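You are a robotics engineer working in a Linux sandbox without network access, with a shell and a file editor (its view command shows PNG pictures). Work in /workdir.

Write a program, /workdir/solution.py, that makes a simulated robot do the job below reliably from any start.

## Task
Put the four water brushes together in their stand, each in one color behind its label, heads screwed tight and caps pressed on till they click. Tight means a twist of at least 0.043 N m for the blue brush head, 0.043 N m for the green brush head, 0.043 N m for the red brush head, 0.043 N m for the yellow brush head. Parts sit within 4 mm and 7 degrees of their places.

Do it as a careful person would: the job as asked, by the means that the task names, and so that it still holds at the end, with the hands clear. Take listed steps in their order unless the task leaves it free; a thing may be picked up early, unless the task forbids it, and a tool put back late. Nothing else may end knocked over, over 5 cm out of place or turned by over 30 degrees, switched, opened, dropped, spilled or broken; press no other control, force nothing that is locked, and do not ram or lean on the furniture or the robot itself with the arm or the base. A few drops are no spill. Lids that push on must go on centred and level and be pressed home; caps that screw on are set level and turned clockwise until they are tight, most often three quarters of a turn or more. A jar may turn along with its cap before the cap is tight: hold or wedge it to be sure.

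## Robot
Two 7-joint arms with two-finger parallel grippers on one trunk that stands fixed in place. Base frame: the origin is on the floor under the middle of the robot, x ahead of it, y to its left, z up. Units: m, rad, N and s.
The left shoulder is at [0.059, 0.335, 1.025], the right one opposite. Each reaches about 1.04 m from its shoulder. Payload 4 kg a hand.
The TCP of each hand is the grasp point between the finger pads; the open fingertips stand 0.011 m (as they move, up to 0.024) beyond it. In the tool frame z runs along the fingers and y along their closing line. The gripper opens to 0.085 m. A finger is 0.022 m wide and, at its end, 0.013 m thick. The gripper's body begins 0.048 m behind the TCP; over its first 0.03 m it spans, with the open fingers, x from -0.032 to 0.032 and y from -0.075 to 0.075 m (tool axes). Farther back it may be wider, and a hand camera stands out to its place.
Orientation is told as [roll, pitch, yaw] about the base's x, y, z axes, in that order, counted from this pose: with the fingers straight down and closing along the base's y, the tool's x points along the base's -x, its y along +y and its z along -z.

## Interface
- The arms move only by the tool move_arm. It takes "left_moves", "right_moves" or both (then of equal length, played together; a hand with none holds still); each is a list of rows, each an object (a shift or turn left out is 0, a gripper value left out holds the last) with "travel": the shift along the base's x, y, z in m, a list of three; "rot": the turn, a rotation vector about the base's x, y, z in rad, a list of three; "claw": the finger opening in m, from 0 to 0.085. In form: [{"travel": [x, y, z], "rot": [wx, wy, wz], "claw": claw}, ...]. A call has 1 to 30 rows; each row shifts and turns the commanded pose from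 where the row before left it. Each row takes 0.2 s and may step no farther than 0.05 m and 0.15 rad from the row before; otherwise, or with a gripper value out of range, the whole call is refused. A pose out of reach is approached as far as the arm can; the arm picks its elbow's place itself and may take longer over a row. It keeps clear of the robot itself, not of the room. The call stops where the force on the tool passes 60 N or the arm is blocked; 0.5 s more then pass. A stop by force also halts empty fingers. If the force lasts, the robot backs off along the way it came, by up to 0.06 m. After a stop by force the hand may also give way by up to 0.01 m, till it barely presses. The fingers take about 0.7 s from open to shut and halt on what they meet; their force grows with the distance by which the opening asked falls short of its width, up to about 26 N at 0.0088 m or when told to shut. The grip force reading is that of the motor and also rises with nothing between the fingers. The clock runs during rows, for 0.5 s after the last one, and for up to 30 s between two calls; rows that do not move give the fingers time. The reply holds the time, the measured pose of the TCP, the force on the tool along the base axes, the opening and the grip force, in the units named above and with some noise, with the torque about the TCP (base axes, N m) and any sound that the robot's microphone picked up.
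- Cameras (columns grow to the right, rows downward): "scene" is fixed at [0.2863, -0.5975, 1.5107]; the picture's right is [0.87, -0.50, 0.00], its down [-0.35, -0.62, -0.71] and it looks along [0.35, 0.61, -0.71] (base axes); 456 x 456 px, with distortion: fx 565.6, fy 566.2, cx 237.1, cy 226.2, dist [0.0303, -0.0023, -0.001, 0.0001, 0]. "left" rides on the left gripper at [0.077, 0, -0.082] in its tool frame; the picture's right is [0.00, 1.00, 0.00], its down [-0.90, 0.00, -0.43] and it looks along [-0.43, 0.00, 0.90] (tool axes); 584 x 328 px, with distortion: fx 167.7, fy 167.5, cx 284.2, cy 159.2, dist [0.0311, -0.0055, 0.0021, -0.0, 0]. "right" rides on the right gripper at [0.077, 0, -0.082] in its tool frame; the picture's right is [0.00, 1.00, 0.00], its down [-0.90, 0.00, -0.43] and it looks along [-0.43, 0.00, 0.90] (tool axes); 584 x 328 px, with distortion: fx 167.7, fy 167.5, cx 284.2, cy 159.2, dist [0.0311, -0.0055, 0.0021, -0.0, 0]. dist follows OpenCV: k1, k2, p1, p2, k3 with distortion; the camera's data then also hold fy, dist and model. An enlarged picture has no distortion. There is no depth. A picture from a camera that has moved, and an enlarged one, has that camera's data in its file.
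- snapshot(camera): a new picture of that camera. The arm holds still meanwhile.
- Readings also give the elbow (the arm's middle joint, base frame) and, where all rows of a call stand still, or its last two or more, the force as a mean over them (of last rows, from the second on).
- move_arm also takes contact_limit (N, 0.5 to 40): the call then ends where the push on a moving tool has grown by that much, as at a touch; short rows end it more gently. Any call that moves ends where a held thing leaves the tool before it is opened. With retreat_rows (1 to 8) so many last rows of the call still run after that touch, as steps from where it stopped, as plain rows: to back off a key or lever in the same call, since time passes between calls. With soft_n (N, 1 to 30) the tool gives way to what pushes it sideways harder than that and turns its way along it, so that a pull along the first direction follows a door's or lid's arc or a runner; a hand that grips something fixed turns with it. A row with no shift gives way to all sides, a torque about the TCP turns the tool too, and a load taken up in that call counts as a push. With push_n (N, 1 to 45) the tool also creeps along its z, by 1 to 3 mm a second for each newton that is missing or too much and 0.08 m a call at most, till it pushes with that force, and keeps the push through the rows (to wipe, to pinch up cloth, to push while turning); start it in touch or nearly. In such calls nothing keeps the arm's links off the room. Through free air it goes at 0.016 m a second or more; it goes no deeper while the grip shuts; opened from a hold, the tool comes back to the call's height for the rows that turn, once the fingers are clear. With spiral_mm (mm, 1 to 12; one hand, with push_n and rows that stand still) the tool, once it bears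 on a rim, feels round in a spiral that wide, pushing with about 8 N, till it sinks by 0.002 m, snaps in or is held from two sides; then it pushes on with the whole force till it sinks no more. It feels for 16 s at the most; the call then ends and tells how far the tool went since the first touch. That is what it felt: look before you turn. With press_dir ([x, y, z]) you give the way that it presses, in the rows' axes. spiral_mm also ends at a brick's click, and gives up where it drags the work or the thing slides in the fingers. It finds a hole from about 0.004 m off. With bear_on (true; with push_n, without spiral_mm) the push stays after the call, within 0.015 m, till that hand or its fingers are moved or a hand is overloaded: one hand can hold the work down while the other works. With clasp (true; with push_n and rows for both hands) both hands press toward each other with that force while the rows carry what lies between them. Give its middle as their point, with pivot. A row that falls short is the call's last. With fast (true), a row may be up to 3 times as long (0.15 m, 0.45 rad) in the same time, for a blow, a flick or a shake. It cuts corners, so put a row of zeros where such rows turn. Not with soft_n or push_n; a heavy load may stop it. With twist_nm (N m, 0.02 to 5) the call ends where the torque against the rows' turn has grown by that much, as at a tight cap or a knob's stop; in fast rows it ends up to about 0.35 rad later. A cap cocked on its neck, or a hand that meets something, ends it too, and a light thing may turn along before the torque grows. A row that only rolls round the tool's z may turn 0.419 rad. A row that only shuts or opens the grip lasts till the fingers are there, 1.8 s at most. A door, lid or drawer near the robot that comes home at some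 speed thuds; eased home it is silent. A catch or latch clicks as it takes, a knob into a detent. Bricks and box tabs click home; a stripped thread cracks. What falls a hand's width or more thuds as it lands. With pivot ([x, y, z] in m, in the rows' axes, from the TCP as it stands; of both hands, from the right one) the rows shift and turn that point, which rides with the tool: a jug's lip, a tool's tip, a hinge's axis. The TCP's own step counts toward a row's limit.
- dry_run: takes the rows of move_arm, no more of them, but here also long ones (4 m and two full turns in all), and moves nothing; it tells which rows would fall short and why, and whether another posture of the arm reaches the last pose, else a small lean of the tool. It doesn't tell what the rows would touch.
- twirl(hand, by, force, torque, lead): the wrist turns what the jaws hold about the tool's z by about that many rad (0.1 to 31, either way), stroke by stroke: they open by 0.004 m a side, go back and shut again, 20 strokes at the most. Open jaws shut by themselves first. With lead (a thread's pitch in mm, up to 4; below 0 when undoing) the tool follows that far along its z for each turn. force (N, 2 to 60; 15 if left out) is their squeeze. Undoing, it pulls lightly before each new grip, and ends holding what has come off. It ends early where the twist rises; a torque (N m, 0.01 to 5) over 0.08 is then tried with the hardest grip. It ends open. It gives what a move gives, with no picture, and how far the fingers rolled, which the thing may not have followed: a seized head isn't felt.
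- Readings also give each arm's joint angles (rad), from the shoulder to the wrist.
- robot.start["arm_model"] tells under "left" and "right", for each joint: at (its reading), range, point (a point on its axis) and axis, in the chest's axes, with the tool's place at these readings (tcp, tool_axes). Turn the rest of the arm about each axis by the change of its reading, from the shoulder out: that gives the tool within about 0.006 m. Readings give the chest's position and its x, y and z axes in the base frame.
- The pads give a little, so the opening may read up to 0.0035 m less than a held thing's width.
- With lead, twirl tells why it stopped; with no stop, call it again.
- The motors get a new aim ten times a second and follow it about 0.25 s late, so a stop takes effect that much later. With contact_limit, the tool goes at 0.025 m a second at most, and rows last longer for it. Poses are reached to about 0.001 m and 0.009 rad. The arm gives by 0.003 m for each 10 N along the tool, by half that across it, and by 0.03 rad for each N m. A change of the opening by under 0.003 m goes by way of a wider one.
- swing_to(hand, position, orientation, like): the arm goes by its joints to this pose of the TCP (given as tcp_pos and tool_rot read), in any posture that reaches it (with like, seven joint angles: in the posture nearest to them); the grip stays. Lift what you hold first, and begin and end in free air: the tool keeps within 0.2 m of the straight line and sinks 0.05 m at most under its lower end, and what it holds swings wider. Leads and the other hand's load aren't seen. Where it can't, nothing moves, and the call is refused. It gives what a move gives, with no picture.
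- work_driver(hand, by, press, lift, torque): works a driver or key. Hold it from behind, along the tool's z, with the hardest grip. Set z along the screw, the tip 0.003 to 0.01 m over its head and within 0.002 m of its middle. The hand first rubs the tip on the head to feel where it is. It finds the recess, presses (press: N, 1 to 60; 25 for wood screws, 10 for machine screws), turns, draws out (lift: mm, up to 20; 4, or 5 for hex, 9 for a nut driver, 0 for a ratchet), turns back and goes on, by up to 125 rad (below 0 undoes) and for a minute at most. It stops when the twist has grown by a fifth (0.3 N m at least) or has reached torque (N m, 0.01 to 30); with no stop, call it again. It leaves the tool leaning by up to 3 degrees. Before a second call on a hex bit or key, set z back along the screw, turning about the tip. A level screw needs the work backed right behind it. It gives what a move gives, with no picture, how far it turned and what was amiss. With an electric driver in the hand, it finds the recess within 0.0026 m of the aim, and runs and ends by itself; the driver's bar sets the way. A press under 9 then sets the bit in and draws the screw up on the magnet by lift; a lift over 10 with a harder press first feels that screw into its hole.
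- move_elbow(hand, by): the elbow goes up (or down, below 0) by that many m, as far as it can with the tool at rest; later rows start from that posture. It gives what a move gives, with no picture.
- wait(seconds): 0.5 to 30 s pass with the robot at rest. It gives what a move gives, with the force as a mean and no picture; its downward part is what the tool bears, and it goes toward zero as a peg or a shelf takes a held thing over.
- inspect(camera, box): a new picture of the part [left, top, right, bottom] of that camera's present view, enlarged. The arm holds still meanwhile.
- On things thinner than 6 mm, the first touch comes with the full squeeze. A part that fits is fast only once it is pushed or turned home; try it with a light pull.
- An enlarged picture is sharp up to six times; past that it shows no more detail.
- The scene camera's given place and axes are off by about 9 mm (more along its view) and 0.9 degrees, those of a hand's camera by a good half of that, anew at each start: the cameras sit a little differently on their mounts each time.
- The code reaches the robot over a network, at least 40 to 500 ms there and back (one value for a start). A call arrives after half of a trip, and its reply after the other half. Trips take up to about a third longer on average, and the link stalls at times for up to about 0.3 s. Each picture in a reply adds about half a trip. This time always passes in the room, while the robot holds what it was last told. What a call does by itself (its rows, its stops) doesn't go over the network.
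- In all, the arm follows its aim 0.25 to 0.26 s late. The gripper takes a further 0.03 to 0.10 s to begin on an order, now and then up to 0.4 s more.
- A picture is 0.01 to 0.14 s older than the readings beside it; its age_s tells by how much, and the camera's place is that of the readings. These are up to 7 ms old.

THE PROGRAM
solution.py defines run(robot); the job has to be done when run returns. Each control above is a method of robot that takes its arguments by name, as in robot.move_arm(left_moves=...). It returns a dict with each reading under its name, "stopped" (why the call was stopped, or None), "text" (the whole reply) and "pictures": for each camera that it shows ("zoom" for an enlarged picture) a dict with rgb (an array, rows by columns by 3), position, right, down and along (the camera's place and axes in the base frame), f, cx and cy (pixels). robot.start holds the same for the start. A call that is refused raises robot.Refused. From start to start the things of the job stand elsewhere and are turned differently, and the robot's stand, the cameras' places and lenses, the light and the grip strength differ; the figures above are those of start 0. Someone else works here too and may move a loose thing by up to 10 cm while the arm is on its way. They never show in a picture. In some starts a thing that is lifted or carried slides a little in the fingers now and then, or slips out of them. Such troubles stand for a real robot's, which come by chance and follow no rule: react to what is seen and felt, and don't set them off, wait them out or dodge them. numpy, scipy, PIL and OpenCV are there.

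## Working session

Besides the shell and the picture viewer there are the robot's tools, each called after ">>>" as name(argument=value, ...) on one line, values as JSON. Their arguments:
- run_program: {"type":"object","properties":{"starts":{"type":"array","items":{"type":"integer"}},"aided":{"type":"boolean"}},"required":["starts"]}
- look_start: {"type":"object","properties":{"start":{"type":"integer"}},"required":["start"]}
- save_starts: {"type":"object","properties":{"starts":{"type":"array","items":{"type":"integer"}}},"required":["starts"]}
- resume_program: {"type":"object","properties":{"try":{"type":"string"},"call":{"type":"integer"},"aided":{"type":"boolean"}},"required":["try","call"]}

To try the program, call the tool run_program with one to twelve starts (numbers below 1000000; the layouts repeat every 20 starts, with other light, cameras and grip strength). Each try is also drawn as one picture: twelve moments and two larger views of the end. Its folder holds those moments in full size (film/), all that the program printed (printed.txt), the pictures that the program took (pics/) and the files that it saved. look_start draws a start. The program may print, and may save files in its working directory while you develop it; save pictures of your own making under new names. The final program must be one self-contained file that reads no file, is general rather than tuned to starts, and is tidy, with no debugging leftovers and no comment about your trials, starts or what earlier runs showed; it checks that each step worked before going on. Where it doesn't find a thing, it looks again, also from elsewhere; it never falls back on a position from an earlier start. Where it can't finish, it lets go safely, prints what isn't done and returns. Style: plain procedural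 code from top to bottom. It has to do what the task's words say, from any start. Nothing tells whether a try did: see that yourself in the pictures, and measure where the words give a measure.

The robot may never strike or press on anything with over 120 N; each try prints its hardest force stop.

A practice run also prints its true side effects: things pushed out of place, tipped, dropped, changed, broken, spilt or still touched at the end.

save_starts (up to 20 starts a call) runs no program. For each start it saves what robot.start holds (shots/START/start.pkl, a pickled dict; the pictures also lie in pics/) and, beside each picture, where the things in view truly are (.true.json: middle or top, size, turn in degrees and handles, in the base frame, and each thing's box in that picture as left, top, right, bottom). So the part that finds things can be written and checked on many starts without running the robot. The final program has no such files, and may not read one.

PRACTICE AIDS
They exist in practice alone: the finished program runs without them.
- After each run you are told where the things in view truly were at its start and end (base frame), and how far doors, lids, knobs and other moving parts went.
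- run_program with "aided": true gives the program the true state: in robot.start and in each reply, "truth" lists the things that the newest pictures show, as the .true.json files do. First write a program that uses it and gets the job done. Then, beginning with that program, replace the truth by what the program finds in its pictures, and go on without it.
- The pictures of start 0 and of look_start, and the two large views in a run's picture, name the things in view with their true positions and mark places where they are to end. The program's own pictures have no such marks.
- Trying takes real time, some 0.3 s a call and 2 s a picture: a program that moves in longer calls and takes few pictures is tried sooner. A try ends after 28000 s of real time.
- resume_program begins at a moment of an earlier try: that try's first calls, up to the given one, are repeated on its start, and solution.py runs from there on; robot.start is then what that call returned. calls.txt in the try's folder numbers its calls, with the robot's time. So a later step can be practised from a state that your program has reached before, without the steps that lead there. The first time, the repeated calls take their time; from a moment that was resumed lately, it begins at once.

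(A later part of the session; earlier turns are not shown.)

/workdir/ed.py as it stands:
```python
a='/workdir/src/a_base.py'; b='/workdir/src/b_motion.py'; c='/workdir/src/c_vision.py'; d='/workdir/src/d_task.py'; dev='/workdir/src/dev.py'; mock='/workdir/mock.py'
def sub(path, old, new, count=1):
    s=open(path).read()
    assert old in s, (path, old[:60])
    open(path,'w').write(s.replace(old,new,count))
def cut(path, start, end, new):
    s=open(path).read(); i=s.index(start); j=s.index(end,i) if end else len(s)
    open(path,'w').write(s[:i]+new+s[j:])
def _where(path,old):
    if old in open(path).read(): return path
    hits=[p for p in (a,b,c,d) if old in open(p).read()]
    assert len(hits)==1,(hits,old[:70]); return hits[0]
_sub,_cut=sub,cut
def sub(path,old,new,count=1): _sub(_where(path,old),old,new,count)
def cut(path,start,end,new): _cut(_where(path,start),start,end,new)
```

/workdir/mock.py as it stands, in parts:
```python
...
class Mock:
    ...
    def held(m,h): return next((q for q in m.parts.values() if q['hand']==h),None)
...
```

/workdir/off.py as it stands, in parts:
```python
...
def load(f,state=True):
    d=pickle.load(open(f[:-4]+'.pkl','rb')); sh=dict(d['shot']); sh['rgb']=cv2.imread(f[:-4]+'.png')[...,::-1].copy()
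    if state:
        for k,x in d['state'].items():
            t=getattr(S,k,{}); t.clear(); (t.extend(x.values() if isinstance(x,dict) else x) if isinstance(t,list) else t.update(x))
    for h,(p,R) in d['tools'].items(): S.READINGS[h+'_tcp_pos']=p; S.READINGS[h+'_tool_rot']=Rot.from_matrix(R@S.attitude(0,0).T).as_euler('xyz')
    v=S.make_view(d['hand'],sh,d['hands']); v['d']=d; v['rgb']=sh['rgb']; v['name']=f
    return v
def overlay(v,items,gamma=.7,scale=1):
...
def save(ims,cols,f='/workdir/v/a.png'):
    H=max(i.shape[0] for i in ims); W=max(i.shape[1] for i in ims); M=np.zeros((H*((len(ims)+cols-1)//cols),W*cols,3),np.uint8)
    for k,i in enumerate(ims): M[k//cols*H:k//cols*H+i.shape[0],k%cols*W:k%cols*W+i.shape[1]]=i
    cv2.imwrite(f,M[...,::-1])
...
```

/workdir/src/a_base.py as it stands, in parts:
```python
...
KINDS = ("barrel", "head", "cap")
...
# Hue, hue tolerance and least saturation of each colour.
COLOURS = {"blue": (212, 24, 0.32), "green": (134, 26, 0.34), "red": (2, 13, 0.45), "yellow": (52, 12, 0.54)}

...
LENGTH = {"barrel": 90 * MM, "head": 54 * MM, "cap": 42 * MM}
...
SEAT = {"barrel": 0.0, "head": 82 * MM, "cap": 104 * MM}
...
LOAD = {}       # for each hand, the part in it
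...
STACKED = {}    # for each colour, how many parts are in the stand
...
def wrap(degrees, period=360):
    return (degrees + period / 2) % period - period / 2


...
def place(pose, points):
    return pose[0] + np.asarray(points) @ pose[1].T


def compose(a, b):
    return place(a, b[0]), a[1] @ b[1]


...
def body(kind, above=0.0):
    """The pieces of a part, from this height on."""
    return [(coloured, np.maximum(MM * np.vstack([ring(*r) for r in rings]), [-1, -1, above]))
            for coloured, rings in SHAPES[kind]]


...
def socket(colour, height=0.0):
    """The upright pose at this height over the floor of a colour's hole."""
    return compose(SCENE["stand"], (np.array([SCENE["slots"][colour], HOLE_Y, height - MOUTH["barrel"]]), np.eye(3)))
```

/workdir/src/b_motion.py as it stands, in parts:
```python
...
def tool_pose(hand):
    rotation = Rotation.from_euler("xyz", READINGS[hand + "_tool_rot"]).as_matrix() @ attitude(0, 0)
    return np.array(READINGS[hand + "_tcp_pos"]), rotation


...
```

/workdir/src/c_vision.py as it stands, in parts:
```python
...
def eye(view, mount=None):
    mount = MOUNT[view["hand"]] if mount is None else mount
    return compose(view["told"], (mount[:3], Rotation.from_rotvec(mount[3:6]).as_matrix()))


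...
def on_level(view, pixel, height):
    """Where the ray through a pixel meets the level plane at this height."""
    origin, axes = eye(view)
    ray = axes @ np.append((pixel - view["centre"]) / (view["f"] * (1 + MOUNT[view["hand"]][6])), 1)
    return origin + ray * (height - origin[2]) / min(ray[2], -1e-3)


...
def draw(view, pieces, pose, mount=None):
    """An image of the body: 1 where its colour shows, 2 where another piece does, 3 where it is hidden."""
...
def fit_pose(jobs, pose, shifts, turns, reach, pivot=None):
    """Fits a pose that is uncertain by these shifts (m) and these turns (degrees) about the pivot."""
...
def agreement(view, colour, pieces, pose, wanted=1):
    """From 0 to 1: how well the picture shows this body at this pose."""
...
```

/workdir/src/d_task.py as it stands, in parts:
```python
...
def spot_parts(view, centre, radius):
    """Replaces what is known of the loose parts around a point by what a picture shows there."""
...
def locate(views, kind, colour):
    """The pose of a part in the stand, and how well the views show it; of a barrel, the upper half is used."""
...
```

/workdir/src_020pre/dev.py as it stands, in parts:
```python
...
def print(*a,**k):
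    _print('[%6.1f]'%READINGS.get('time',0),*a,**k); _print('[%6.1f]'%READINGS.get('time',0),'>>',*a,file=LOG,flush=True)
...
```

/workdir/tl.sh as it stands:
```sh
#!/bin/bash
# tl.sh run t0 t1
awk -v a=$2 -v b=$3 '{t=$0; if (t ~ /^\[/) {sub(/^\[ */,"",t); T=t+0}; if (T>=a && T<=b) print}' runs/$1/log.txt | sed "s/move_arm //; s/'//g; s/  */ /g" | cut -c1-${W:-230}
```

View /workdir/v/a.png

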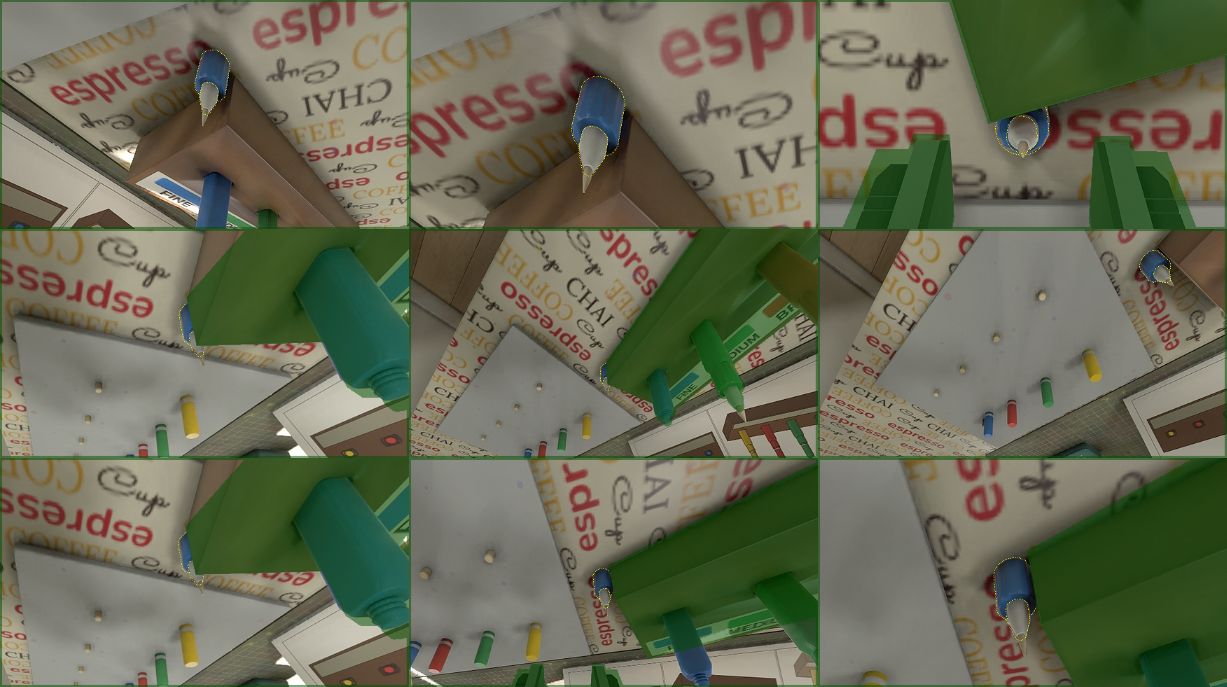

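```bash
cd /workdir; W=190 ./tl.sh 020_start32 612 745 | grep -v "swing_to\|wait \[\|inspect\|colour_share\|swivel\|VIEW" | cut -c1-190 | head -70; echo; W=220 ./tl.sh 020_start29 560 625 | grep -v "swing_to\|wait \[\|inspect\|colour_share" | cut -c1-220 | head -40
```

```text
[ 616.0] 342 [aim, travel] right 3 {} p [ 0.5238 -0.4353 0.9233] yaw 50 tilt -8 F [0.4, 0.5, 0.8] M [0.01, 0.02, 0.01] w 0.0156 j [-0.1, 0.6, 0.0, 1.5, 0.1, 1.1, -2.2] 
[ 619.2] 344 [swing, set_opening] right 1 {} p [ 0.529 -0.4087 0.9223] yaw 69 tilt -7 F [0.6, 0.2, 0.2] M [0.01, 0.0, -0.02] w 0.0309 j [-0.1, 0.6, -0.0, 1.5, 0.1, 1.2, -1.9] 
[ 619.2] >> green head: it left the fingers
[ 619.2] === MOUNT head green 1
[ 630.2] # fit_stand (0.1s) (True, [0.93], [560.3, -45.3, 802.2], -98.29, [0.56, -0.045, 0.781], -98.0)
[ 630.2] # locate (0.1s) (cap, green, 1, rel, [0.0, 0.0, 0.0], lean, [0.0, 0.0], score 0.00)
[ 630.2] # locate (0.1s) (head, green, 1, rel, [2.3, -4.1, -6.9], lean, [-2.6, -0.8], score 0.15)
[ 630.2] # locate (0.1s) (barrel, green, 1, rel, [0.3, -0.6, 1.9], lean, [-0.9, -0.5], score 0.70)
[ 641.7] 351 [look, travel] right 2 {contact_limit: 6} p [ 0.5066 -0.4052 0.8657] yaw 60 tilt 30 F [0.3, -0.3, 1.1] M [-0.02, 0.0, 0.02] w 0.0309 j [-0.5, 0.6, -0.0, 1.9, -0.7, 0.8, -1.0] 
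[ 642.8] # spot_parts (0.6s) r 0.080
 head green mid [526.1, -428.9, 768.0] axis [-0.16, -0.99, 0.0] floor 0.0 score 0.79 true ([0.527, -0.405, 0.776], [0.766, 0.786], 90, -10.0)
 head yellow mid [522.1, -376.3, 795.1] axis [0.0, 0.0, 1.0] floor 8.0 score 0.67 true ([0.522, -0.376, 0.794], [0.768, 0.821], 0, -89.0)
[ 644.6] # spot_parts (0.4s) r 0.020
 head green mid [527.1, -403.5, 776.0] axis [0.17, 0.98, 0.0] floor 8.0 score 0.84 true ([0.527, -0.405, 0.776], [0.766, 0.786], 90, -10.0)
[ 644.6] # choose_grip (0.6s) (right, tried, 0, ([526.1, -409.1, 783.3], yaw, -260, tilt, -43, at, 21.3, open, 35.5, makeshift, False, peg, 0.2, room, 9.1))
[ 646.7] 356 [hover_over, set_opening] right 1 {} p [ 0.5067 -0.4053 0.8661] yaw 60 tilt 30 F [0.4, 0.8, -0.9] M [0.0, -0.05, -0.02] w 0.036 j [-0.5, 0.6, -0.0, 1.9, -0.7, 0.8, -1.0] 
[ 647.9] 357 [hover_over, travel] right 2 {} p [ 0.5046 -0.4043 0.9193] yaw 60 tilt 30 F [-0.5, -0.1, 0.3] M [0.01, 0.04, -0.01] w 0.036 j [-0.5, 0.5, 0.0, 1.8, -0.7, 0.9, -1.1] 
[ 657.3] 360 [hover_over, travel] right 4 {contact_limit: 6} p [ 0.5246 -0.3991 0.8486] yaw -260 tilt -43 F [0.6, -0.1, 0.3] M [0.02, 0.01, -0.02] w 0.036 j [0.3, 0.7, 0.0, 1.8, 0.9, 1.0, -2
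[ 658.4] # fit_either_way (0.3s) (shift, [-0.1, 0.3, 0.0], head green mid [527.0, -403.2, 776.0] axis [0.18, 0.98, 0.0] floor 8.0 score 0.84 true ([0.527, -0.405, 0.776], [0.766, 0.786], 90,
[ 661.7] 363 [fetch, close_on] right 6 {contact_limit: 4} p [ 0.522 -0.4006 0.7955] yaw -260 tilt -43 F [-0.1, -0.2, 0.1] M [0.0, -0.05, 0.0] w 0.036 j [0.3, 0.8, 0.1, 1.9, 1.0, 0.9, -2.5] 
[ 662.5] 364 [close_on, settle] right 1 {} p [ 0.524 -0.4 0.7954] yaw -260 tilt -43 F [0.1, -0.3, 0.0] M [0.0, -0.01, 0.01] w 0.036 j [0.3, 0.8, 0.1, 1.9, 1.0, 0.9, -2.5] 
[ 663.3] 365 [close_on, settle] right 1 {} p [ 0.5243 -0.3979 0.7941] yaw -260 tilt -43 F [0.4, 0.0, -0.4] M [-0.01, -0.01, 0.04] w 0.036 j [0.3, 0.8, 0.0, 1.9, 1.0, 0.9, -2.5] 
[ 664.0] 366 [close_on, settle] right 1 {} p [ 0.5248 -0.3987 0.7944] yaw -260 tilt -43 F [-0.2, -0.4, 0.3] M [0.01, -0.02, 0.0] w 0.036 j [0.3, 0.8, 0.1, 1.9, 1.0, 0.9, -2.5] 
[ 665.2] 367 [close_on, set_opening] right 1 {} p [ 0.5248 -0.3986 0.7943] yaw -260 tilt -43 F [-0.6, 0.5, 0.1] M [0.0, -0.01, 0.02] w 0.0165 j [0.3, 0.8, 0.1, 1.9, 1.0, 0.9, -2.5] 
[ 666.6] 368 [mount, fetch] right 4 {} p [ 0.5245 -0.3978 0.825 ] yaw -260 tilt -43 F [0.4, 0.9, -0.6] M [-0.01, 0.02, 0.01] w 0.0165 j [0.3, 0.8, 0.0, 1.8, 1.0, 0.9, -2.5] 
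[ 669.5] 370 [aim, travel] right 4 {} p [ 0.5233 -0.3988 0.9488] yaw -260 tilt -43 F [0.7, -0.3, -0.4] M [-0.03, -0.03, 0.0] w 0.0165 j [0.3, 0.5, -0.0, 1.8, 0.8, 1.1, -2.2] 
[ 681.1] 375 [aim, travel] right 2 {contact_limit: 6} p [ 0.5629 -0.0319 0.9075] yaw 62 tilt 47 F [-0.1, 0.9, 0.3] M [-0.03, 0.01, 0.0] w 0.0165 j [0.2, 0.6, -0.0, 2.0, -1.6, 0.6, -0.9] 
[ 682.2] # fit_stand (0.3s) (True, [0.92, 0.78], [560.4, -45.0, 802.2], -98.29, [0.56, -0.045, 0.781], -98.0)
[ 683.8] # measure_grip head green shift [1.0, 2.1, -0.6] turn 2.1 score 0.40 0.55 bottom [569.0, -15.7, 875.7] true ([0.572, -0.017, 0.9], [0.874, 0.927], 13, -114.0)
[ 683.8] # locate (0.2s) (barrel, green, 2, rel, [0.0, 0.8, -0.2], lean, [0.2, 0.2], score 0.60)
[ 685.3] 380 [mount, aim] right 2 {contact_limit: 4} p [ 0.5661 -0.0334 0.8957] yaw 61 tilt 49 F [-0.3, 0.1, 0.8] M [0.0, 0.01, -0.01] w 0.0165 j [0.2, 0.6, -0.0, 2.0, -1.7, 0.6, -0.7] 
[ 685.3] # aim (1.1s) (mouth, [572.5, -16.2, 861.9], bottom-mouth, [0.5, -0.1, 2.6], yaws, 62, 62)
[ 687.9] 381 [enter, press] right 10 {push_n: 4} p [ 0.5667 -0.0332 0.8941] yaw 61 tilt 49 F [0.3, -1.1, 3.1] M [0.05, -0.04, 0.0] w 0.0165 j [0.2, 0.6, -0.0, 2.0, -1.7, 0.6, -0.7] 
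[ 687.9] # press (0.0s) [2.1, 0.3, 8.9]
[ 704.9] 382 [enter, press] right 2 {push_n: 8, spiral_mm: 3} p [ 0.5654 -0.0354 0.8912] yaw 63 tilt 50 F [0.8, 0.3, 6.7] M [0.13, -0.21, -0.02] w 0.0155 j [0.2, 0.6, -0.0, 2.0, -1.8, 0.6, -
[ 704.9] # press (0.0s) [0.8, -1.6, 6.1]
[ 704.9] # enter (0.0s) [-0.1, -1.7, -1.6]
[ 706.3] 383 [let_go, set_opening] right 1 {} p [ 0.5654 -0.0355 0.8913] yaw 63 tilt 50 F [0.3, 0.7, -0.1] M [-0.01, 0.01, -0.04] w 0.0311 j [0.2, 0.6, -0.0, 2.0, -1.8, 0.6, -0.7] 
[ 707.5] 384 [mount, let_go] right 3 {} p [ 0.5643 -0.0339 0.9405] yaw 63 tilt 50 F [0.2, -0.7, -0.2] M [-0.05, 0.01, -0.01] w 0.0311 j [0.2, 0.5, -0.0, 2.0, -1.5, 0.6, -0.9] 
[ 707.5] >> green head: it needs another grip to be turned
[ 707.5] === MOUNT head green 2
[ 718.2] # fit_stand (0.2s) (True, [0.89], [560.9, -45.1, 802.2], -98.25, [0.56, -0.045, 0.781], -98.0)
[ 718.2] # locate (0.1s) (cap, green, 1, rel, [1.2, -1.1, 5.4], lean, [-0.6, -0.5], score 0.01)
[ 718.2] # locate (0.1s) (head, green, 1, rel, [-1.4, 3.6, 2.7], lean, [2.4, 0.2], score 0.65)
[ 723.5] # fit_stand (0.2s) (True, [0.88, 0.8], [560.8, -45.1, 802.2], -98.24, [0.56, -0.045, 0.781], -98.0)
[ 723.5] # locate (0.2s) (head, green, 2, rel, [0.2, 0.2, 5.9], lean, [0.1, -0.2], score 0.59)
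[ 724.8] 393 [hover_over, set_opening] right 1 {} p [ 0.4763 -0.0813 1.0096] yaw -15 tilt 40 F [-0.9, -0.7, -0.5] M [0.04, 0.01, -0.01] w 0.0311 j [0.9, 0.3, -0.1, 1.9, 0.9, 0.9, 1.4] 
[ 732.5] 396 [take_hold, close_on] right 6 {contact_limit: 4} p [ 0.5747 -0.0158 0.8928] yaw -8 tilt -8 F [0.6, -0.4, 0.3] M [0.04, -0.01, -0.01] w 0.0311 j [0.5, 0.9, -0.0, 0.9, -0.1, 1.4, 
[ 733.2] 397 [close_on, settle] right 1 {} p [ 0.5741 -0.0165 0.8927] yaw -8 tilt -8 F [0.3, -0.7, 0.3] M [0.0, -0.01, -0.02] w 0.0311 j [0.5, 0.9, -0.0, 0.9, -0.1, 1.4, 2.5] 
[ 734.4] 398 [close_on, set_opening] right 1 {} p [ 0.5742 -0.0164 0.8929] yaw -8 tilt -8 F [-0.8, -0.1, 0.2] M [-0.05, 0.01, 0.04] w 0.0157 j [0.5, 0.9, -0.0, 0.9, -0.1, 1.4, 2.5] 
[ 740.9] 400 [screw, set_opening] right 1 {} p [ 0.5698 -0.0161 0.8917] yaw -198 tilt -8 F [-0.8, -0.4, -0.4] M [0.07, -0.02, -0.01] w 0.0314 j [1.0, 0.8, 0.8, 1.3, -0.5, 1.1, -0.6] 

[ 560.1] 316 [close_on, set_opening] right 1 {} p [ 0.4757 -0.3384 0.8011] yaw -220 tilt -8 F [-0.2, 0.6, 0.0] M [0.02, 0.0, -0.01] w 0.0156 j [0.1, 0.6, 0.1, 2.1, 0.2, 0.4, -0.9] 
[ 561.5] 317 [mount, fetch] right 4 {} p [ 0.4758 -0.3386 0.8316] yaw -220 tilt -8 F [-0.3, -0.7, -0.3] M [0.05, 0.02, 0.0] w 0.0156 j [0.1, 0.5, 0.0, 2.0, 0.2, 0.5, -0.9] 
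[ 567.8] 320 [aim, travel] right 3 {} p [ 0.4762 -0.3388 0.9209] yaw -220 tilt -8 F [-0.1, -0.3, -0.3] M [-0.01, 0.02, 0.02] w 0.0156 j [0.1, 0.3, 0.0, 1.9, 0.1, 0.8, -0.8] 
[ 580.8] 324 [aim, travel] right 1 {contact_limit: 6} p [0.5363 0.0746 0.9082] yaw 4 tilt -8 F [-0.4, 0.5, 1.1] M [0.01, 0.0, -0.01] w 0.0156 j [0.6, 1.0, -0.0, 0.7, -0.0, 1.5, 2.5] 
[ 581.8] VIEW v056_aim_left skew [-0.8, 1.5, -0.5]
[ 581.8] # fit_stand (0.2s) (True, [0.94, 0.79], [534.7, 43.8, 802.4], -75.83, [0.534, 0.044, 0.781], -76.0)
[ 583.2] VIEW v057_measure_grip_right skew [-0.7, 0.2, 0.2]
[ 583.2] # measure_grip head green shift [0.0, 0.0, 0.0] turn 0.0 score 0.20 0.13 bottom [534.2, 74.4, 876.3] true ([0.534, 0.075, 0.901], [0.876, 0.927], 1, 136.0)
[ 583.2] >> green head: it is not to be made out between the fingers
[ 583.2] === MOUNT head green 1
[ 595.0] VIEW v058_check_stack_left skew [-0.7, 1.0, -0.4]
[ 595.0] # fit_stand (0.1s) (True, [0.92], [534.5, 44.3, 802.4], -75.98, [0.534, 0.044, 0.781], -76.0)
[ 595.0] # locate (0.1s) (barrel, green, 1, rel, [0.9, 0.9, -1.7], lean, [1.2, -0.6], score 0.58)
[ 604.6] 336 [aim, travel] right 1 {} p [0.5361 0.0744 0.92 ] yaw 4 tilt -8 F [0.3, -0.1, -0.6] M [0.0, -0.01, -0.01] w 0.0156 j [0.6, 1.0, -0.0, 0.7, -0.0, 1.6, 2.5] 
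[ 606.4] 338 [aim, travel] right 1 {contact_limit: 6} p [0.5361 0.0749 0.9086] yaw 4 tilt -8 F [0.3, 0.4, 0.7] M [-0.03, -0.01, -0.02] w 0.0156 j [0.6, 1.0, -0.0, 0.7, -0.0, 1.5, 2.5] 
[ 607.5] VIEW v059_aim_left skew [-0.3, 1.5, -0.2]
[ 607.5] # fit_stand (0.3s) (True, [0.93, 0.64], [534.6, 44.2, 802.4], -76.03, [0.534, 0.044, 0.781], -76.0)
[ 609.0] VIEW v060_measure_grip_right skew [-0.9, 0.3, 0.3]
[ 609.0] # measure_grip head green shift [0.1, 0.8, 0.6] turn 0.4 score 0.55 0.20 bottom [533.7, 75.6, 875.9] true ([0.534, 0.075, 0.901], [0.876, 0.927], 0, 136.0)
[ 609.0] # locate (0.2s) (barrel, green, 2, rel, [0.6, 0.4, -0.6], lean, [-0.2, 0.0], score 0.52)
[ 610.4] 343 [mount, aim] right 2 {contact_limit: 4} p [0.5367 0.0743 0.8977] yaw 4 tilt -7 F [0.4, 0.1, -0.3] M [0.03, 0.03, 0.02] w 0.0156 j [0.7, 1.0, -0.0, 0.8, -0.0, 1.5, 2.5] 
[ 611.1] 344 [aim, settle] right 1 {} p [0.537 0.0741 0.8967] yaw 4 tilt -7 F [-0.2, 0.6, -0.6] M [0.01, 0.01, 0.0] w 0.0156 j [0.7, 1.0, -0.0, 0.8, -0.0, 1.5, 2.5] 
[ 611.1] # aim (2.0s) (mouth, [534.5, 74.6, 861.7], bottom-mouth, [0.5, 0.1, 2.1], yaws, 364, 174)
[ 613.6] 345 [enter, press] right 10 {push_n: 4} p [0.5364 0.075 0.8929] yaw 4 tilt -7 F [-0.8, -0.6, 5.2] M [-0.03, 0.07, 0.01] w 0.0156 j [0.6, 1.0, -0.0, 0.8, -0.0, 1.5, 2.5] 
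[ 613.6] # press (0.0s) [0.3, 0.6, 5.8]
[ 613.6] # enter (0.0s) [-0.1, 1.1, -1.7]
[ 619.0] 346 [screw, swivel] right 23 {pivot: [-0.002, 0.0007, -0.0329], twist_nm: 0.086, push_n: 2.5} p [0.5325 0.0763 0.8918] yaw -186 tilt -8 F [0.8, 0.3, 2.7] M [0.02, -0.11, -0.01] w 0.0156 j [1.1, 0.9, 0.7, 1.2, -0
[ 619.0] # swivel (0.0s) [0.3, 0.1, 4.7]
[ 620.0] 347 [screw, set_opening] right 1 {} p [0.5326 0.0758 0.8906] yaw -186 tilt -7 F [-0.7, 0.9, 0.2] M [-0.01, 0.02, 0.0] w 0.0312 j [1.1, 0.9, 0.7, 1.2, -0.5, 1.2, -0.6] 
[ 623.5] 348 [screw, swivel] right 9 {pivot: [0.0018, -0.0001, -0.0316], fast: True} p [0.537 0.0751 0.8914] yaw 4 tilt -8 F [0.2, -0.9, -0.6] M [-0.03, -0.05, 0.02] w 0.0312 j [0.4, 1.1, -1.0, 0.8, 0.7, 1.6, 2.2] 
[ 623.5] # swivel (0.0s) None
[ 624.5] 349 [screw, set_opening] right 1 {} p [0.5364 0.0758 0.8912] yaw 4 tilt -8 F [-0.2, 0.2, 0.7] M [0.0, 0.01, 0.0] w 0.0155 j [0.4, 1.1, -1.0, 0.8, 0.7, 1.6, 2.2] 
```

```bash
cd /workdir; python stats.py 020 barrel head cap | cut -c1-200 | awk 'NR<=8'; python stats.py 020 barrel head cap | wc -l; cat stats.py
```

```text
runs/020_start21
    barrel in [0.5,-0.5,-24.3] | in [-0.0,0.5,-25.0] | in [-0.2,0.0,-25.0] | in [1.0,-0.1,-24.3]
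    head loc -0.3/0.79 in [0.0,-0.3,-1.6] | loc -0.3/0.68 in [-0.1,0.1,-1.9] | loc -0.7/0.72 in [-0.1,0.7,-1.3] | loc -0.0/0.65 in [-0.1,0.7,-2.0]
    cap loc -0.2/0.67 in [0.3,-0.5,-25.0] | loc -0.4/0.59 in [-0.0,1.3,-25.8] | loc 0.0/0.64 in [-0.7,-0.5,-25.7] | loc -0.9/0.62 in [-0.3,-0.3,-25.8] !!
runs/020_start22
    barrel in [0.2,-0.4,-24.1] | in [0.0,0.6,-23.0] | in [0.2,0.5,-24.7] | in [0.3,0.0,-22.8]
    head loc -0.3/0.75 in [-0.3,-0.1,-2.0] | loc -0.5/0.64 in [0.4,-0.1,-2.1] | loc -0.2/0.65 in [0.1,-0.5,-2.5] | loc 0.0/0.65 in [0.3,0.1,-2.7]
    cap loc -0.5/0.69 in [-0.2,-0.2,-25.8] | loc -0.7/0.57 in [0.6,0.4,-25.5] | loc -0.8/0.57 in [-0.3,-0.1,-26.7] | loc -1.0/0.60 in [-0.8,-0.6,-26.0] !!
48
import sys,glob,re,numpy as np
for r in sorted(glob.glob('runs/'+sys.argv[1]+'_*')):
    out={'barrel':[],'head':[],'cap':[]}; kind=None; cur=None
    for l in open(r+'/log.txt'):
        m=re.search(r'=== MOUNT (\w+) (\w+)',l)
        if m: kind=m[1]; cur=[]; out[kind].append(cur); continue
        if cur is None: continue
        if '# locate' in l and "2, 'rel'" in l: z=re.search(r"'rel', \[(.*?)\].*score (\S+?)'",l); cur.append('loc %s/%s'%(z[1].split(',')[2].strip(),z[2]))
        if "'enter'" in l and 'spiral' in l: cur.append('SPIRAL')
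        if "['mount', 'enter']" in l and 'STOP' in l: cur.append('stop')
        if '# enter' in l: cur.append('in '+l.split('s) ')[1].strip().replace(' ',''))
        if '>>' in l: cur.append('!!')
    print(r)
    for k in sys.argv[2:]: print('   ',k,' | '.join(' '.join(c) for c in out[k] if c))
```

```bash
cd /workdir; cat > t.py <<'E'
from off import *
ims=[]
for n in (56,57,59,60):
    v=load(glob.glob(f'runs/020_start29/v{n:03d}_*.png')[0]); part=S.LOAD['right']; pose=S.compose(S.tool_pose('right'),part['grip'])
    m=S.draw(v,S.body('head'),pose); hsv=cv2.cvtColor(v['smooth'],cv2.COLOR_RGB2HSV)[m==1]
    print(n,S.agreement(v,'green',S.body('head'),pose),(m==1).sum(),np.percentile(hsv,[10,50,90],axis=0).round(2).tolist(),v['paint']['green'][m==1].mean())
    ims+= [overlay(v,[(S.body('head'),pose,(255,255,0))],gamma=1),np.dstack([(255*v['paint']['green']).astype(np.uint8)]*2+[(m==3).astype(np.uint8)*120])]
save(ims,2)
E
python t.py
```

```text
56 0.18564814 377 [[79.39, 0.37, 29.01], [111.79, 0.56, 42.37], [120.92, 0.63, 54.91]] 0.5703837
57 0.13427009 14844 [[80.61, 0.42, 5.39], [111.15, 0.58, 29.27], [118.99, 0.77, 70.21]] 0.50252455
59 0.3604153 382 [[88.6, 0.35, 31.43], [114.9, 0.6, 42.03], [120.6, 0.66, 57.22]] 0.7054908
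60 0.12500641 14841 [[83.4, 0.45, 4.19], [118.27, 0.62, 35.81], [128.05, 0.8, 65.44]] 0.5830134
```

View /workdir/v/a.png

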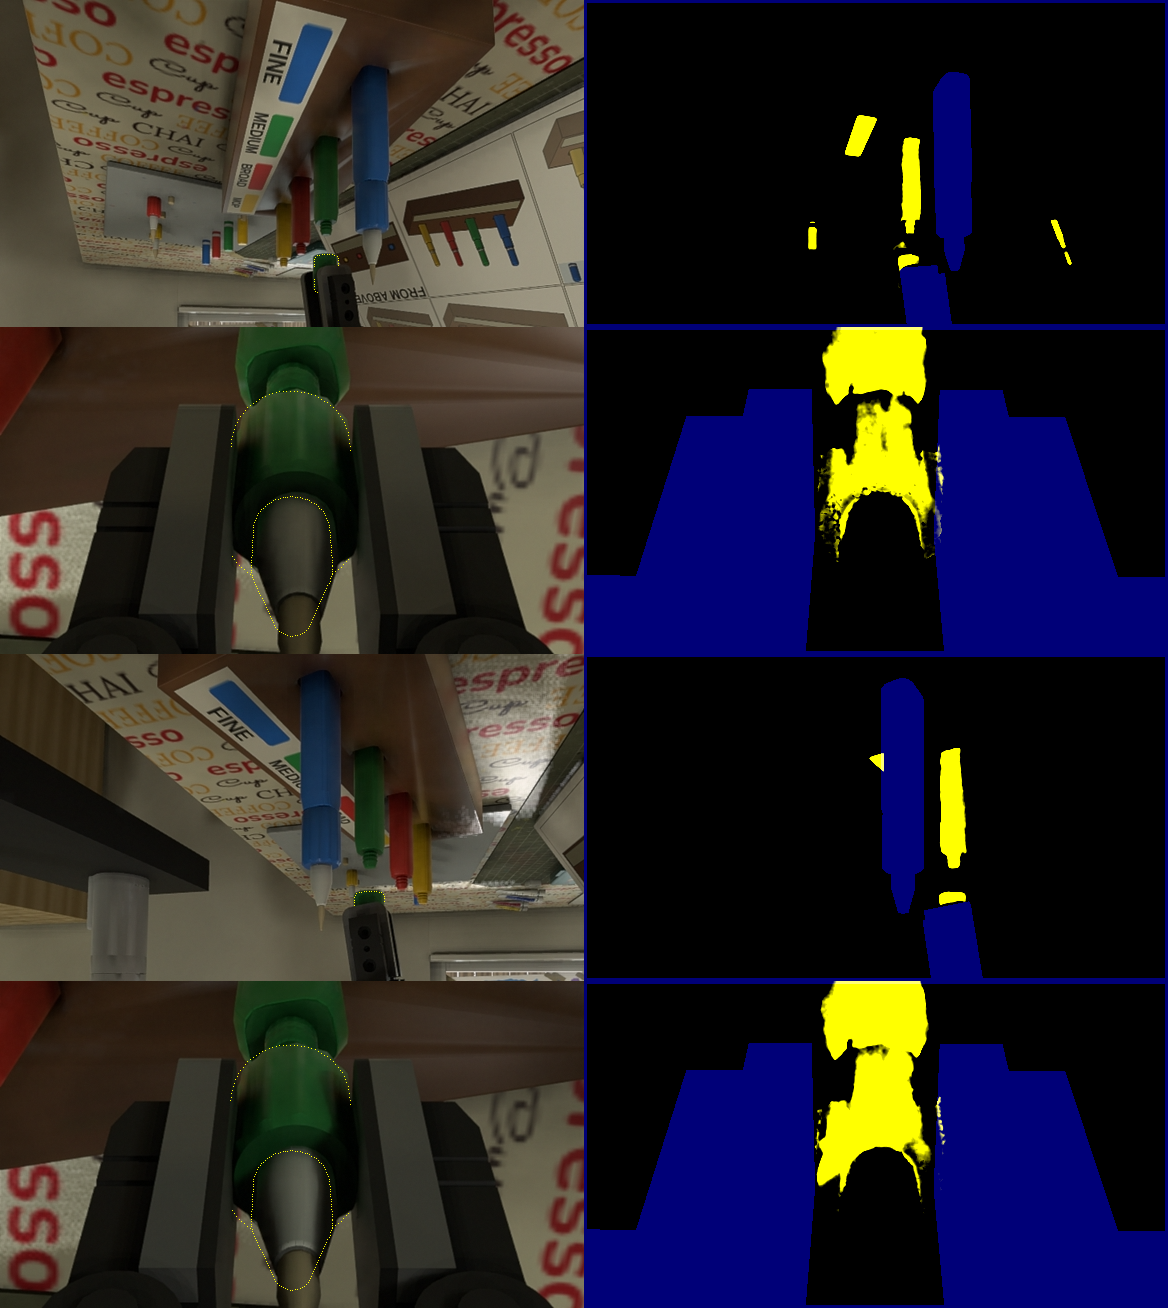

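```bash
cd /workdir; cat > hue.py <<'E'
from off import *
out={c:[] for c in S.COLOURS}
for f in sorted(glob.glob('runs/020_*/v*.png')+glob.glob('runs/019_*/v*.png')):
    if not any(k in f for k in ('measure_grip','_aim_')): continue
    v=load(f); hsv=cv2.cvtColor(v['smooth'],cv2.COLOR_RGB2HSV)
    for h,part in S.LOAD.items():
        if not part: continue
        k,c=part['kind'],part['colour']; items=[(k,S.compose(S.tool_pose(h),part['grip']))]
        if k!='barrel' and '_aim_' in f: b=S.KINDS[S.KINDS.index(k)-1]; items.append((b,S.socket(c,S.SEAT[b])))
        for kind,pose in items:
            m=cv2.erode((S.draw(v,S.body(kind,.045*(kind=='barrel' and kind!=k)),pose)==1).astype(np.uint8),np.ones((5,5)))>0
            if m.sum()<60: continue
            p=hsv[m]; p=p[p[:,1]*p[:,2]>5]
            if len(p)<30: continue
            out[c].append((*np.percentile(S.wrap(p[:,0]-S.COLOURS[c][0]),[15,50,85])+S.COLOURS[c][0],*np.percentile(p[:,1],[15,50]),v['paint'][c][m].mean(),f))
pickle.dump(out,open('v/hue.pkl','wb'))
for c,o in out.items():
    A=np.array([x[:-1] for x in o]); print(c,S.COLOURS[c],len(A))
    for n,col in zip(('h15','h50','h85','s15','s50','share'),A.T): print('   ',n,np.percentile(col,[0,1,5,25,50,75,95,99,100]).round(2))
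E
time python hue.py
```

```text
blue (212, 24, 0.32) 196
    h15 [205.75 207.77 209.95 211.43 212.74 213.54 214.7  215.33 215.69]
    h50 [209.95 210.43 211.5  212.62 213.62 214.56 215.73 216.17 216.76]
    h85 [211.61 212.16 212.73 213.91 215.1  216.61 219.61 226.17 383.31]
    s15 [0.18 0.25 0.4  0.56 0.63 0.69 0.74 0.77 0.78]
    s50 [0.57 0.6  0.64 0.7  0.73 0.76 0.79 0.81 0.82]
    share [0.57 0.73 0.85 0.92 0.96 0.99 1.   1.   1.  ]
green (134, 26, 0.34) 204
    h15 [ 86.11  87.05  99.66 114.26 119.6  125.44 132.39 135.82 137.4 ]
    h50 [111.76 113.98 117.4  122.26 126.96 130.96 136.91 138.33 138.72]
    h85 [116.98 119.38 121.8  126.32 129.99 133.75 138.94 139.95 140.51]
    s15 [0.22 0.3  0.34 0.47 0.55 0.58 0.64 0.67 0.67]
    s50 [0.49 0.52 0.57 0.61 0.64 0.66 0.7  0.71 0.73]
    share [0.52 0.58 0.68 0.85 0.92 0.98 1.   1.   1.  ]
red (2, 13, 0.45) 196
    h15 [ 1.54  1.61  2.17  3.37  4.33  5.28  6.21  7.62 10.31]
    h50 [ 2.96  3.22  3.73  5.18  5.76  6.53  7.56  8.87 11.19]
    h85 [ 3.5   4.13  5.37  6.89  7.78  9.73 13.13 16.45 18.8 ]
    s15 [0.38 0.44 0.52 0.64 0.7  0.74 0.79 0.8  0.81]
    s50 [0.53 0.66 0.71 0.76 0.79 0.81 0.85 0.86 0.86]
    share [0.64 0.73 0.81 0.92 0.96 0.99 1.   1.   1.  ]
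yellow (52, 12, 0.54) 192
    h15 [38.58 39.23 40.17 43.45 45.3  47.19 50.33 54.4  55.47]
    h50 [42.06 42.33 43.52 45.44 47.2  48.88 52.04 55.53 56.31]
    h85 [42.94 43.55 44.5  46.34 48.14 50.18 53.51 57.6  96.99]
    s15 [0.17 0.31 0.62 0.72 0.77 0.82 0.86 0.87 0.88]
    s50 [0.58 0.76 0.8  0.84 0.87 0.89 0.91 0.93 0.93]
    share [0.56 0.71 0.79 0.91 0.95 0.99 1.   1.   1.  ]
real	0m17.216s
user	0m16.412s
sys	0m1.091s
```

```bash
cd /workdir; cat > t2.py <<'E'
from off import *
import sys
cv2.setNumThreads(1)
S.COLOURS['green']=eval(sys.argv[1]); true=[];false=[];held=[];loc=[];miss=0
for f in sorted(glob.glob('runs/020_*/v*.png')+glob.glob('runs/019_*/v*.png')):
    if 'survey' in f:
        v=load(f); h=v['hand']; c=S.on_level(v,np.array([292,164.]),.77); T=v['d']['truth']
        for k in S.COLOURS:
            if k!='green': S.STACKED[k]=3
        for p in S.spot_parts(v,c,.2):
            t=[n for n in S.KINDS if f'green brush {n}' in T and np.linalg.norm(S.place(p['pose'],S.LENGTH[p['kind']]/2*S.UP)[:2]-T[f'green brush {n}']['centre'][:2])<.02]
            (true if t else false).append(p['score'])
    elif 'measure_grip' in f or '_aim_' in f:
        d=pickle.load(open(f[:-4]+'.pkl','rb'))
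        if not any(p and p['colour']=='green' for p in d['state']['LOAD'].values()): continue
        v=load(f); h=next(h for h in S.SIDE if S.LOAD[h]); p=S.LOAD[h]
        pose=S.fit_pose([(v,'green',S.body(p['kind']))],S.compose(S.tool_pose(h),p['grip']),np.eye(3)*.001,np.eye(3),.002)
        held.append(S.agreement(v,'green',S.body(p['kind']),pose))
        if '_aim_' in f and p['kind']!='barrel': loc.append(S.locate([v],S.KINDS[S.KINDS.index(p['kind'])-1],'green')[1])
q=lambda x:np.percentile(x,[0,5,25,50]).round(2)
print(sys.argv[1],'true',len(true),q(true),'false',np.round(sorted(false),2),'held',q(held),'loc',q(loc))
E
export OMP_NUM_THREADS=1; (python t2.py "(134,26,.34)" & python t2.py "(123,29,.34)"; wait; python t2.py "(118,33,.34)" & python t2.py "(118,33,.30)"; wait)
```

```text
(123,29,.34) true 94 [0.58 0.65 0.72 0.78] false [0.44 0.58] held [0.21 0.4  0.6  0.72] loc [0.5  0.52 0.63 0.68]
(134,26,.34) true 94 [0.58 0.62 0.72 0.78] false [0.45 0.58] held [0.2  0.29 0.51 0.65] loc [0.35 0.48 0.57 0.63]
(118,33,.30) true 94 [0.66 0.7  0.76 0.81] false [0.46 0.6 ] held [0.25 0.44 0.7  0.78] loc [0.53 0.59 0.67 0.71]
(118,33,.34) true 94 [0.58 0.65 0.71 0.78] false [0.45 0.58] held [0.24 0.43 0.61 0.74] loc [0.51 0.52 0.65 0.69]
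```

```bash
cd /workdir; sed -e "s/S.COLOURS\['green'\]=eval(sys.argv\[1\])/COL=sys.argv[2]; S.COLOURS[COL]=eval(sys.argv[1])/; s/'green'/COL/g; s/f'green brush/f'{COL} brush/g; s/np.round(sorted(false),2)/(len(false),np.round(sorted(false)[-6:],2))/" t2.py > t3.py; export OMP_NUM_THREADS=1; (python t3.py "(212,24,.32)" blue & python t3.py "(212,24,.27)" blue; wait; python t3.py "(2,13,.45)" red & python t3.py "(4,13,.45)" red; wait; python t3.py "(52,12,.54)" yellow & python t3.py "(51,13,.54)" yellow; wait; python t3.py "(51,13,.6)" yellow & python t3.py "(5,11,.45)" red; wait)
```

```text
(212,24,.32) true 103 [0.33 0.56 0.76 0.83] false (0, array([], dtype=float64)) held [0.34 0.58 0.71 0.81] loc [0.52 0.61 0.67 0.73]
(212,24,.27) true 103 [0.4  0.6  0.78 0.85] false (0, array([], dtype=float64)) held [0.37 0.61 0.75 0.82] loc [0.59 0.63 0.69 0.74]
(2,13,.45) true 103 [0.4  0.56 0.7  0.78] false (20, array([0.38, 0.4 , 0.44, 0.47, 0.64, 0.69])) held [0.36 0.46 0.66 0.76] loc [0.54 0.55 0.65 0.71]
(4,13,.45) true 104 [0.39 0.56 0.7  0.79] false (23, array([0.39, 0.41, 0.44, 0.49, 0.51, 0.63])) held [0.42 0.48 0.69 0.77] loc [0.54 0.56 0.65 0.71]
(52,12,.54) true 100 [0.45 0.49 0.63 0.71] false (3, array([0.62, 0.75, 0.81])) held [0.21 0.45 0.66 0.76] loc [0.5  0.56 0.63 0.69]
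(51,13,.54) true 100 [0.45 0.49 0.63 0.71] false (3, array([0.62, 0.75, 0.81])) held [0.21 0.47 0.69 0.77] loc [0.5  0.57 0.63 0.69]
(51,13,.6) true 100 [0.34 0.41 0.57 0.64] false (4, array([0.32, 0.57, 0.6 , 0.6 ])) held [0.16 0.42 0.64 0.75] loc [0.44 0.51 0.57 0.66]
(5,11,.45) true 104 [0.39 0.56 0.7  0.79] false (20, array([0.36, 0.36, 0.39, 0.44, 0.53, 0.54])) held [0.41 0.46 0.68 0.77] loc [0.54 0.55 0.66 0.71]
```

```bash
cd /workdir; cat > e.py <<'E'
from ed import *
sub(a,'''{"blue": (212, 24, 0.32), "green": (134, 26, 0.34), "red": (2, 13, 0.45), "yellow": (52, 12, 0.54)}''','''{"blue": (212, 24, 0.28), "green": (120, 31, 0.31), "red": (4, 12, 0.45), "yellow": (51, 13, 0.54)}''')
E
python e.py; ./build.sh d_task.py dev.py; N=14 ./mk.sh "7 18" slip=0.12 move=0.1 slide=0.1 seed=5; cp -r src src_022
```

```text
  dropped 198 barrel yellow [0.432 0.132 0.774]
[ 203.2] yellow barrel: it left the fingers
  dropped 305 barrel red [0.58  0.047 0.766]
[ 311.0] red barrel: it left the fingers
[ 388.9] red barrel: it was laid down for a better grip
  slid 573
  moved 637 head blue
[ 642.3] blue head: it has been moved
  slid 949
  slid 1213
[1414.4] All four brushes are together.
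MOCK 7 home 12 sim 1414 s cpu 70 s calls 776 pics 124
  slid 687
  dropped 688 head green [ 0.51  -0.314  0.776]
[ 693.4] green head: it left the fingers
[ 760.1] green head: it needs another grip to be turned
  dropped 912 head blue [ 0.546 -0.155  0.768]
[ 917.4] blue head: it left the fingers
COLLISION 949 ('right', 'floor', 47) [ 0.557 -0.133  0.8  ]
[ 952.3] blue head: the fingers did not get hold of it
COLLISION 977 ('right', 'floor', 48) [ 0.548 -0.174  0.766]
[ 991.9] blue head: it was laid down for a better grip
[1052.6] blue head: it needs another grip to be turned
  slid 1330
[1384.8] All four brushes are together.
MOCK 18 home 12 sim 1385 s cpu 76 s calls 793 pics 125
```

```bash
cd /workdir && ls && cat build.sh && wc -l src/* solution.py && ls runs | tail -20
```

```text
__pycache__
build.sh
cal.py
cal2.py
e.py
ed.py
hue.py
land.py
lg.sh
mk.sh
mock.py
mont.py
off.py
pics
plan_test.py
refit_test.py
runs
shots
slips.py
solution.py
src
src_014
src_015
src_018
src_019
src_020pre
src_022
start0
stats.py
surv_test.py
sw.py
t.py
t2.py
t3.py
tl.sh
v
watch2.py
watch_test.py
xlib.py
#!/bin/bash
# usage: build.sh tail.py... ; builds solution.py from the sources
cd /workdir/src; cat a_base.py b_motion.py c_vision.py "$@" > ../solution.py; python -m py_compile ../solution.py
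   165 src/a_base.py
   298 src/b_motion.py
   376 src/c_vision.py
   703 src/d_task.py
    85 src/dev.py
    27 src/z_collect.py
    22 src/z_elbow.py
    54 src/z_swing.py
    18 src/z_test.py
  1627 solution.py
  3375 total
020_start23
020_start26
020_start28
020_start29
020_start30
020_start31
020_start32
020_start35
020_start38
020_start40
021_start4
m0
m1
m11
m12
m18
m2
m4
m5
m7
```

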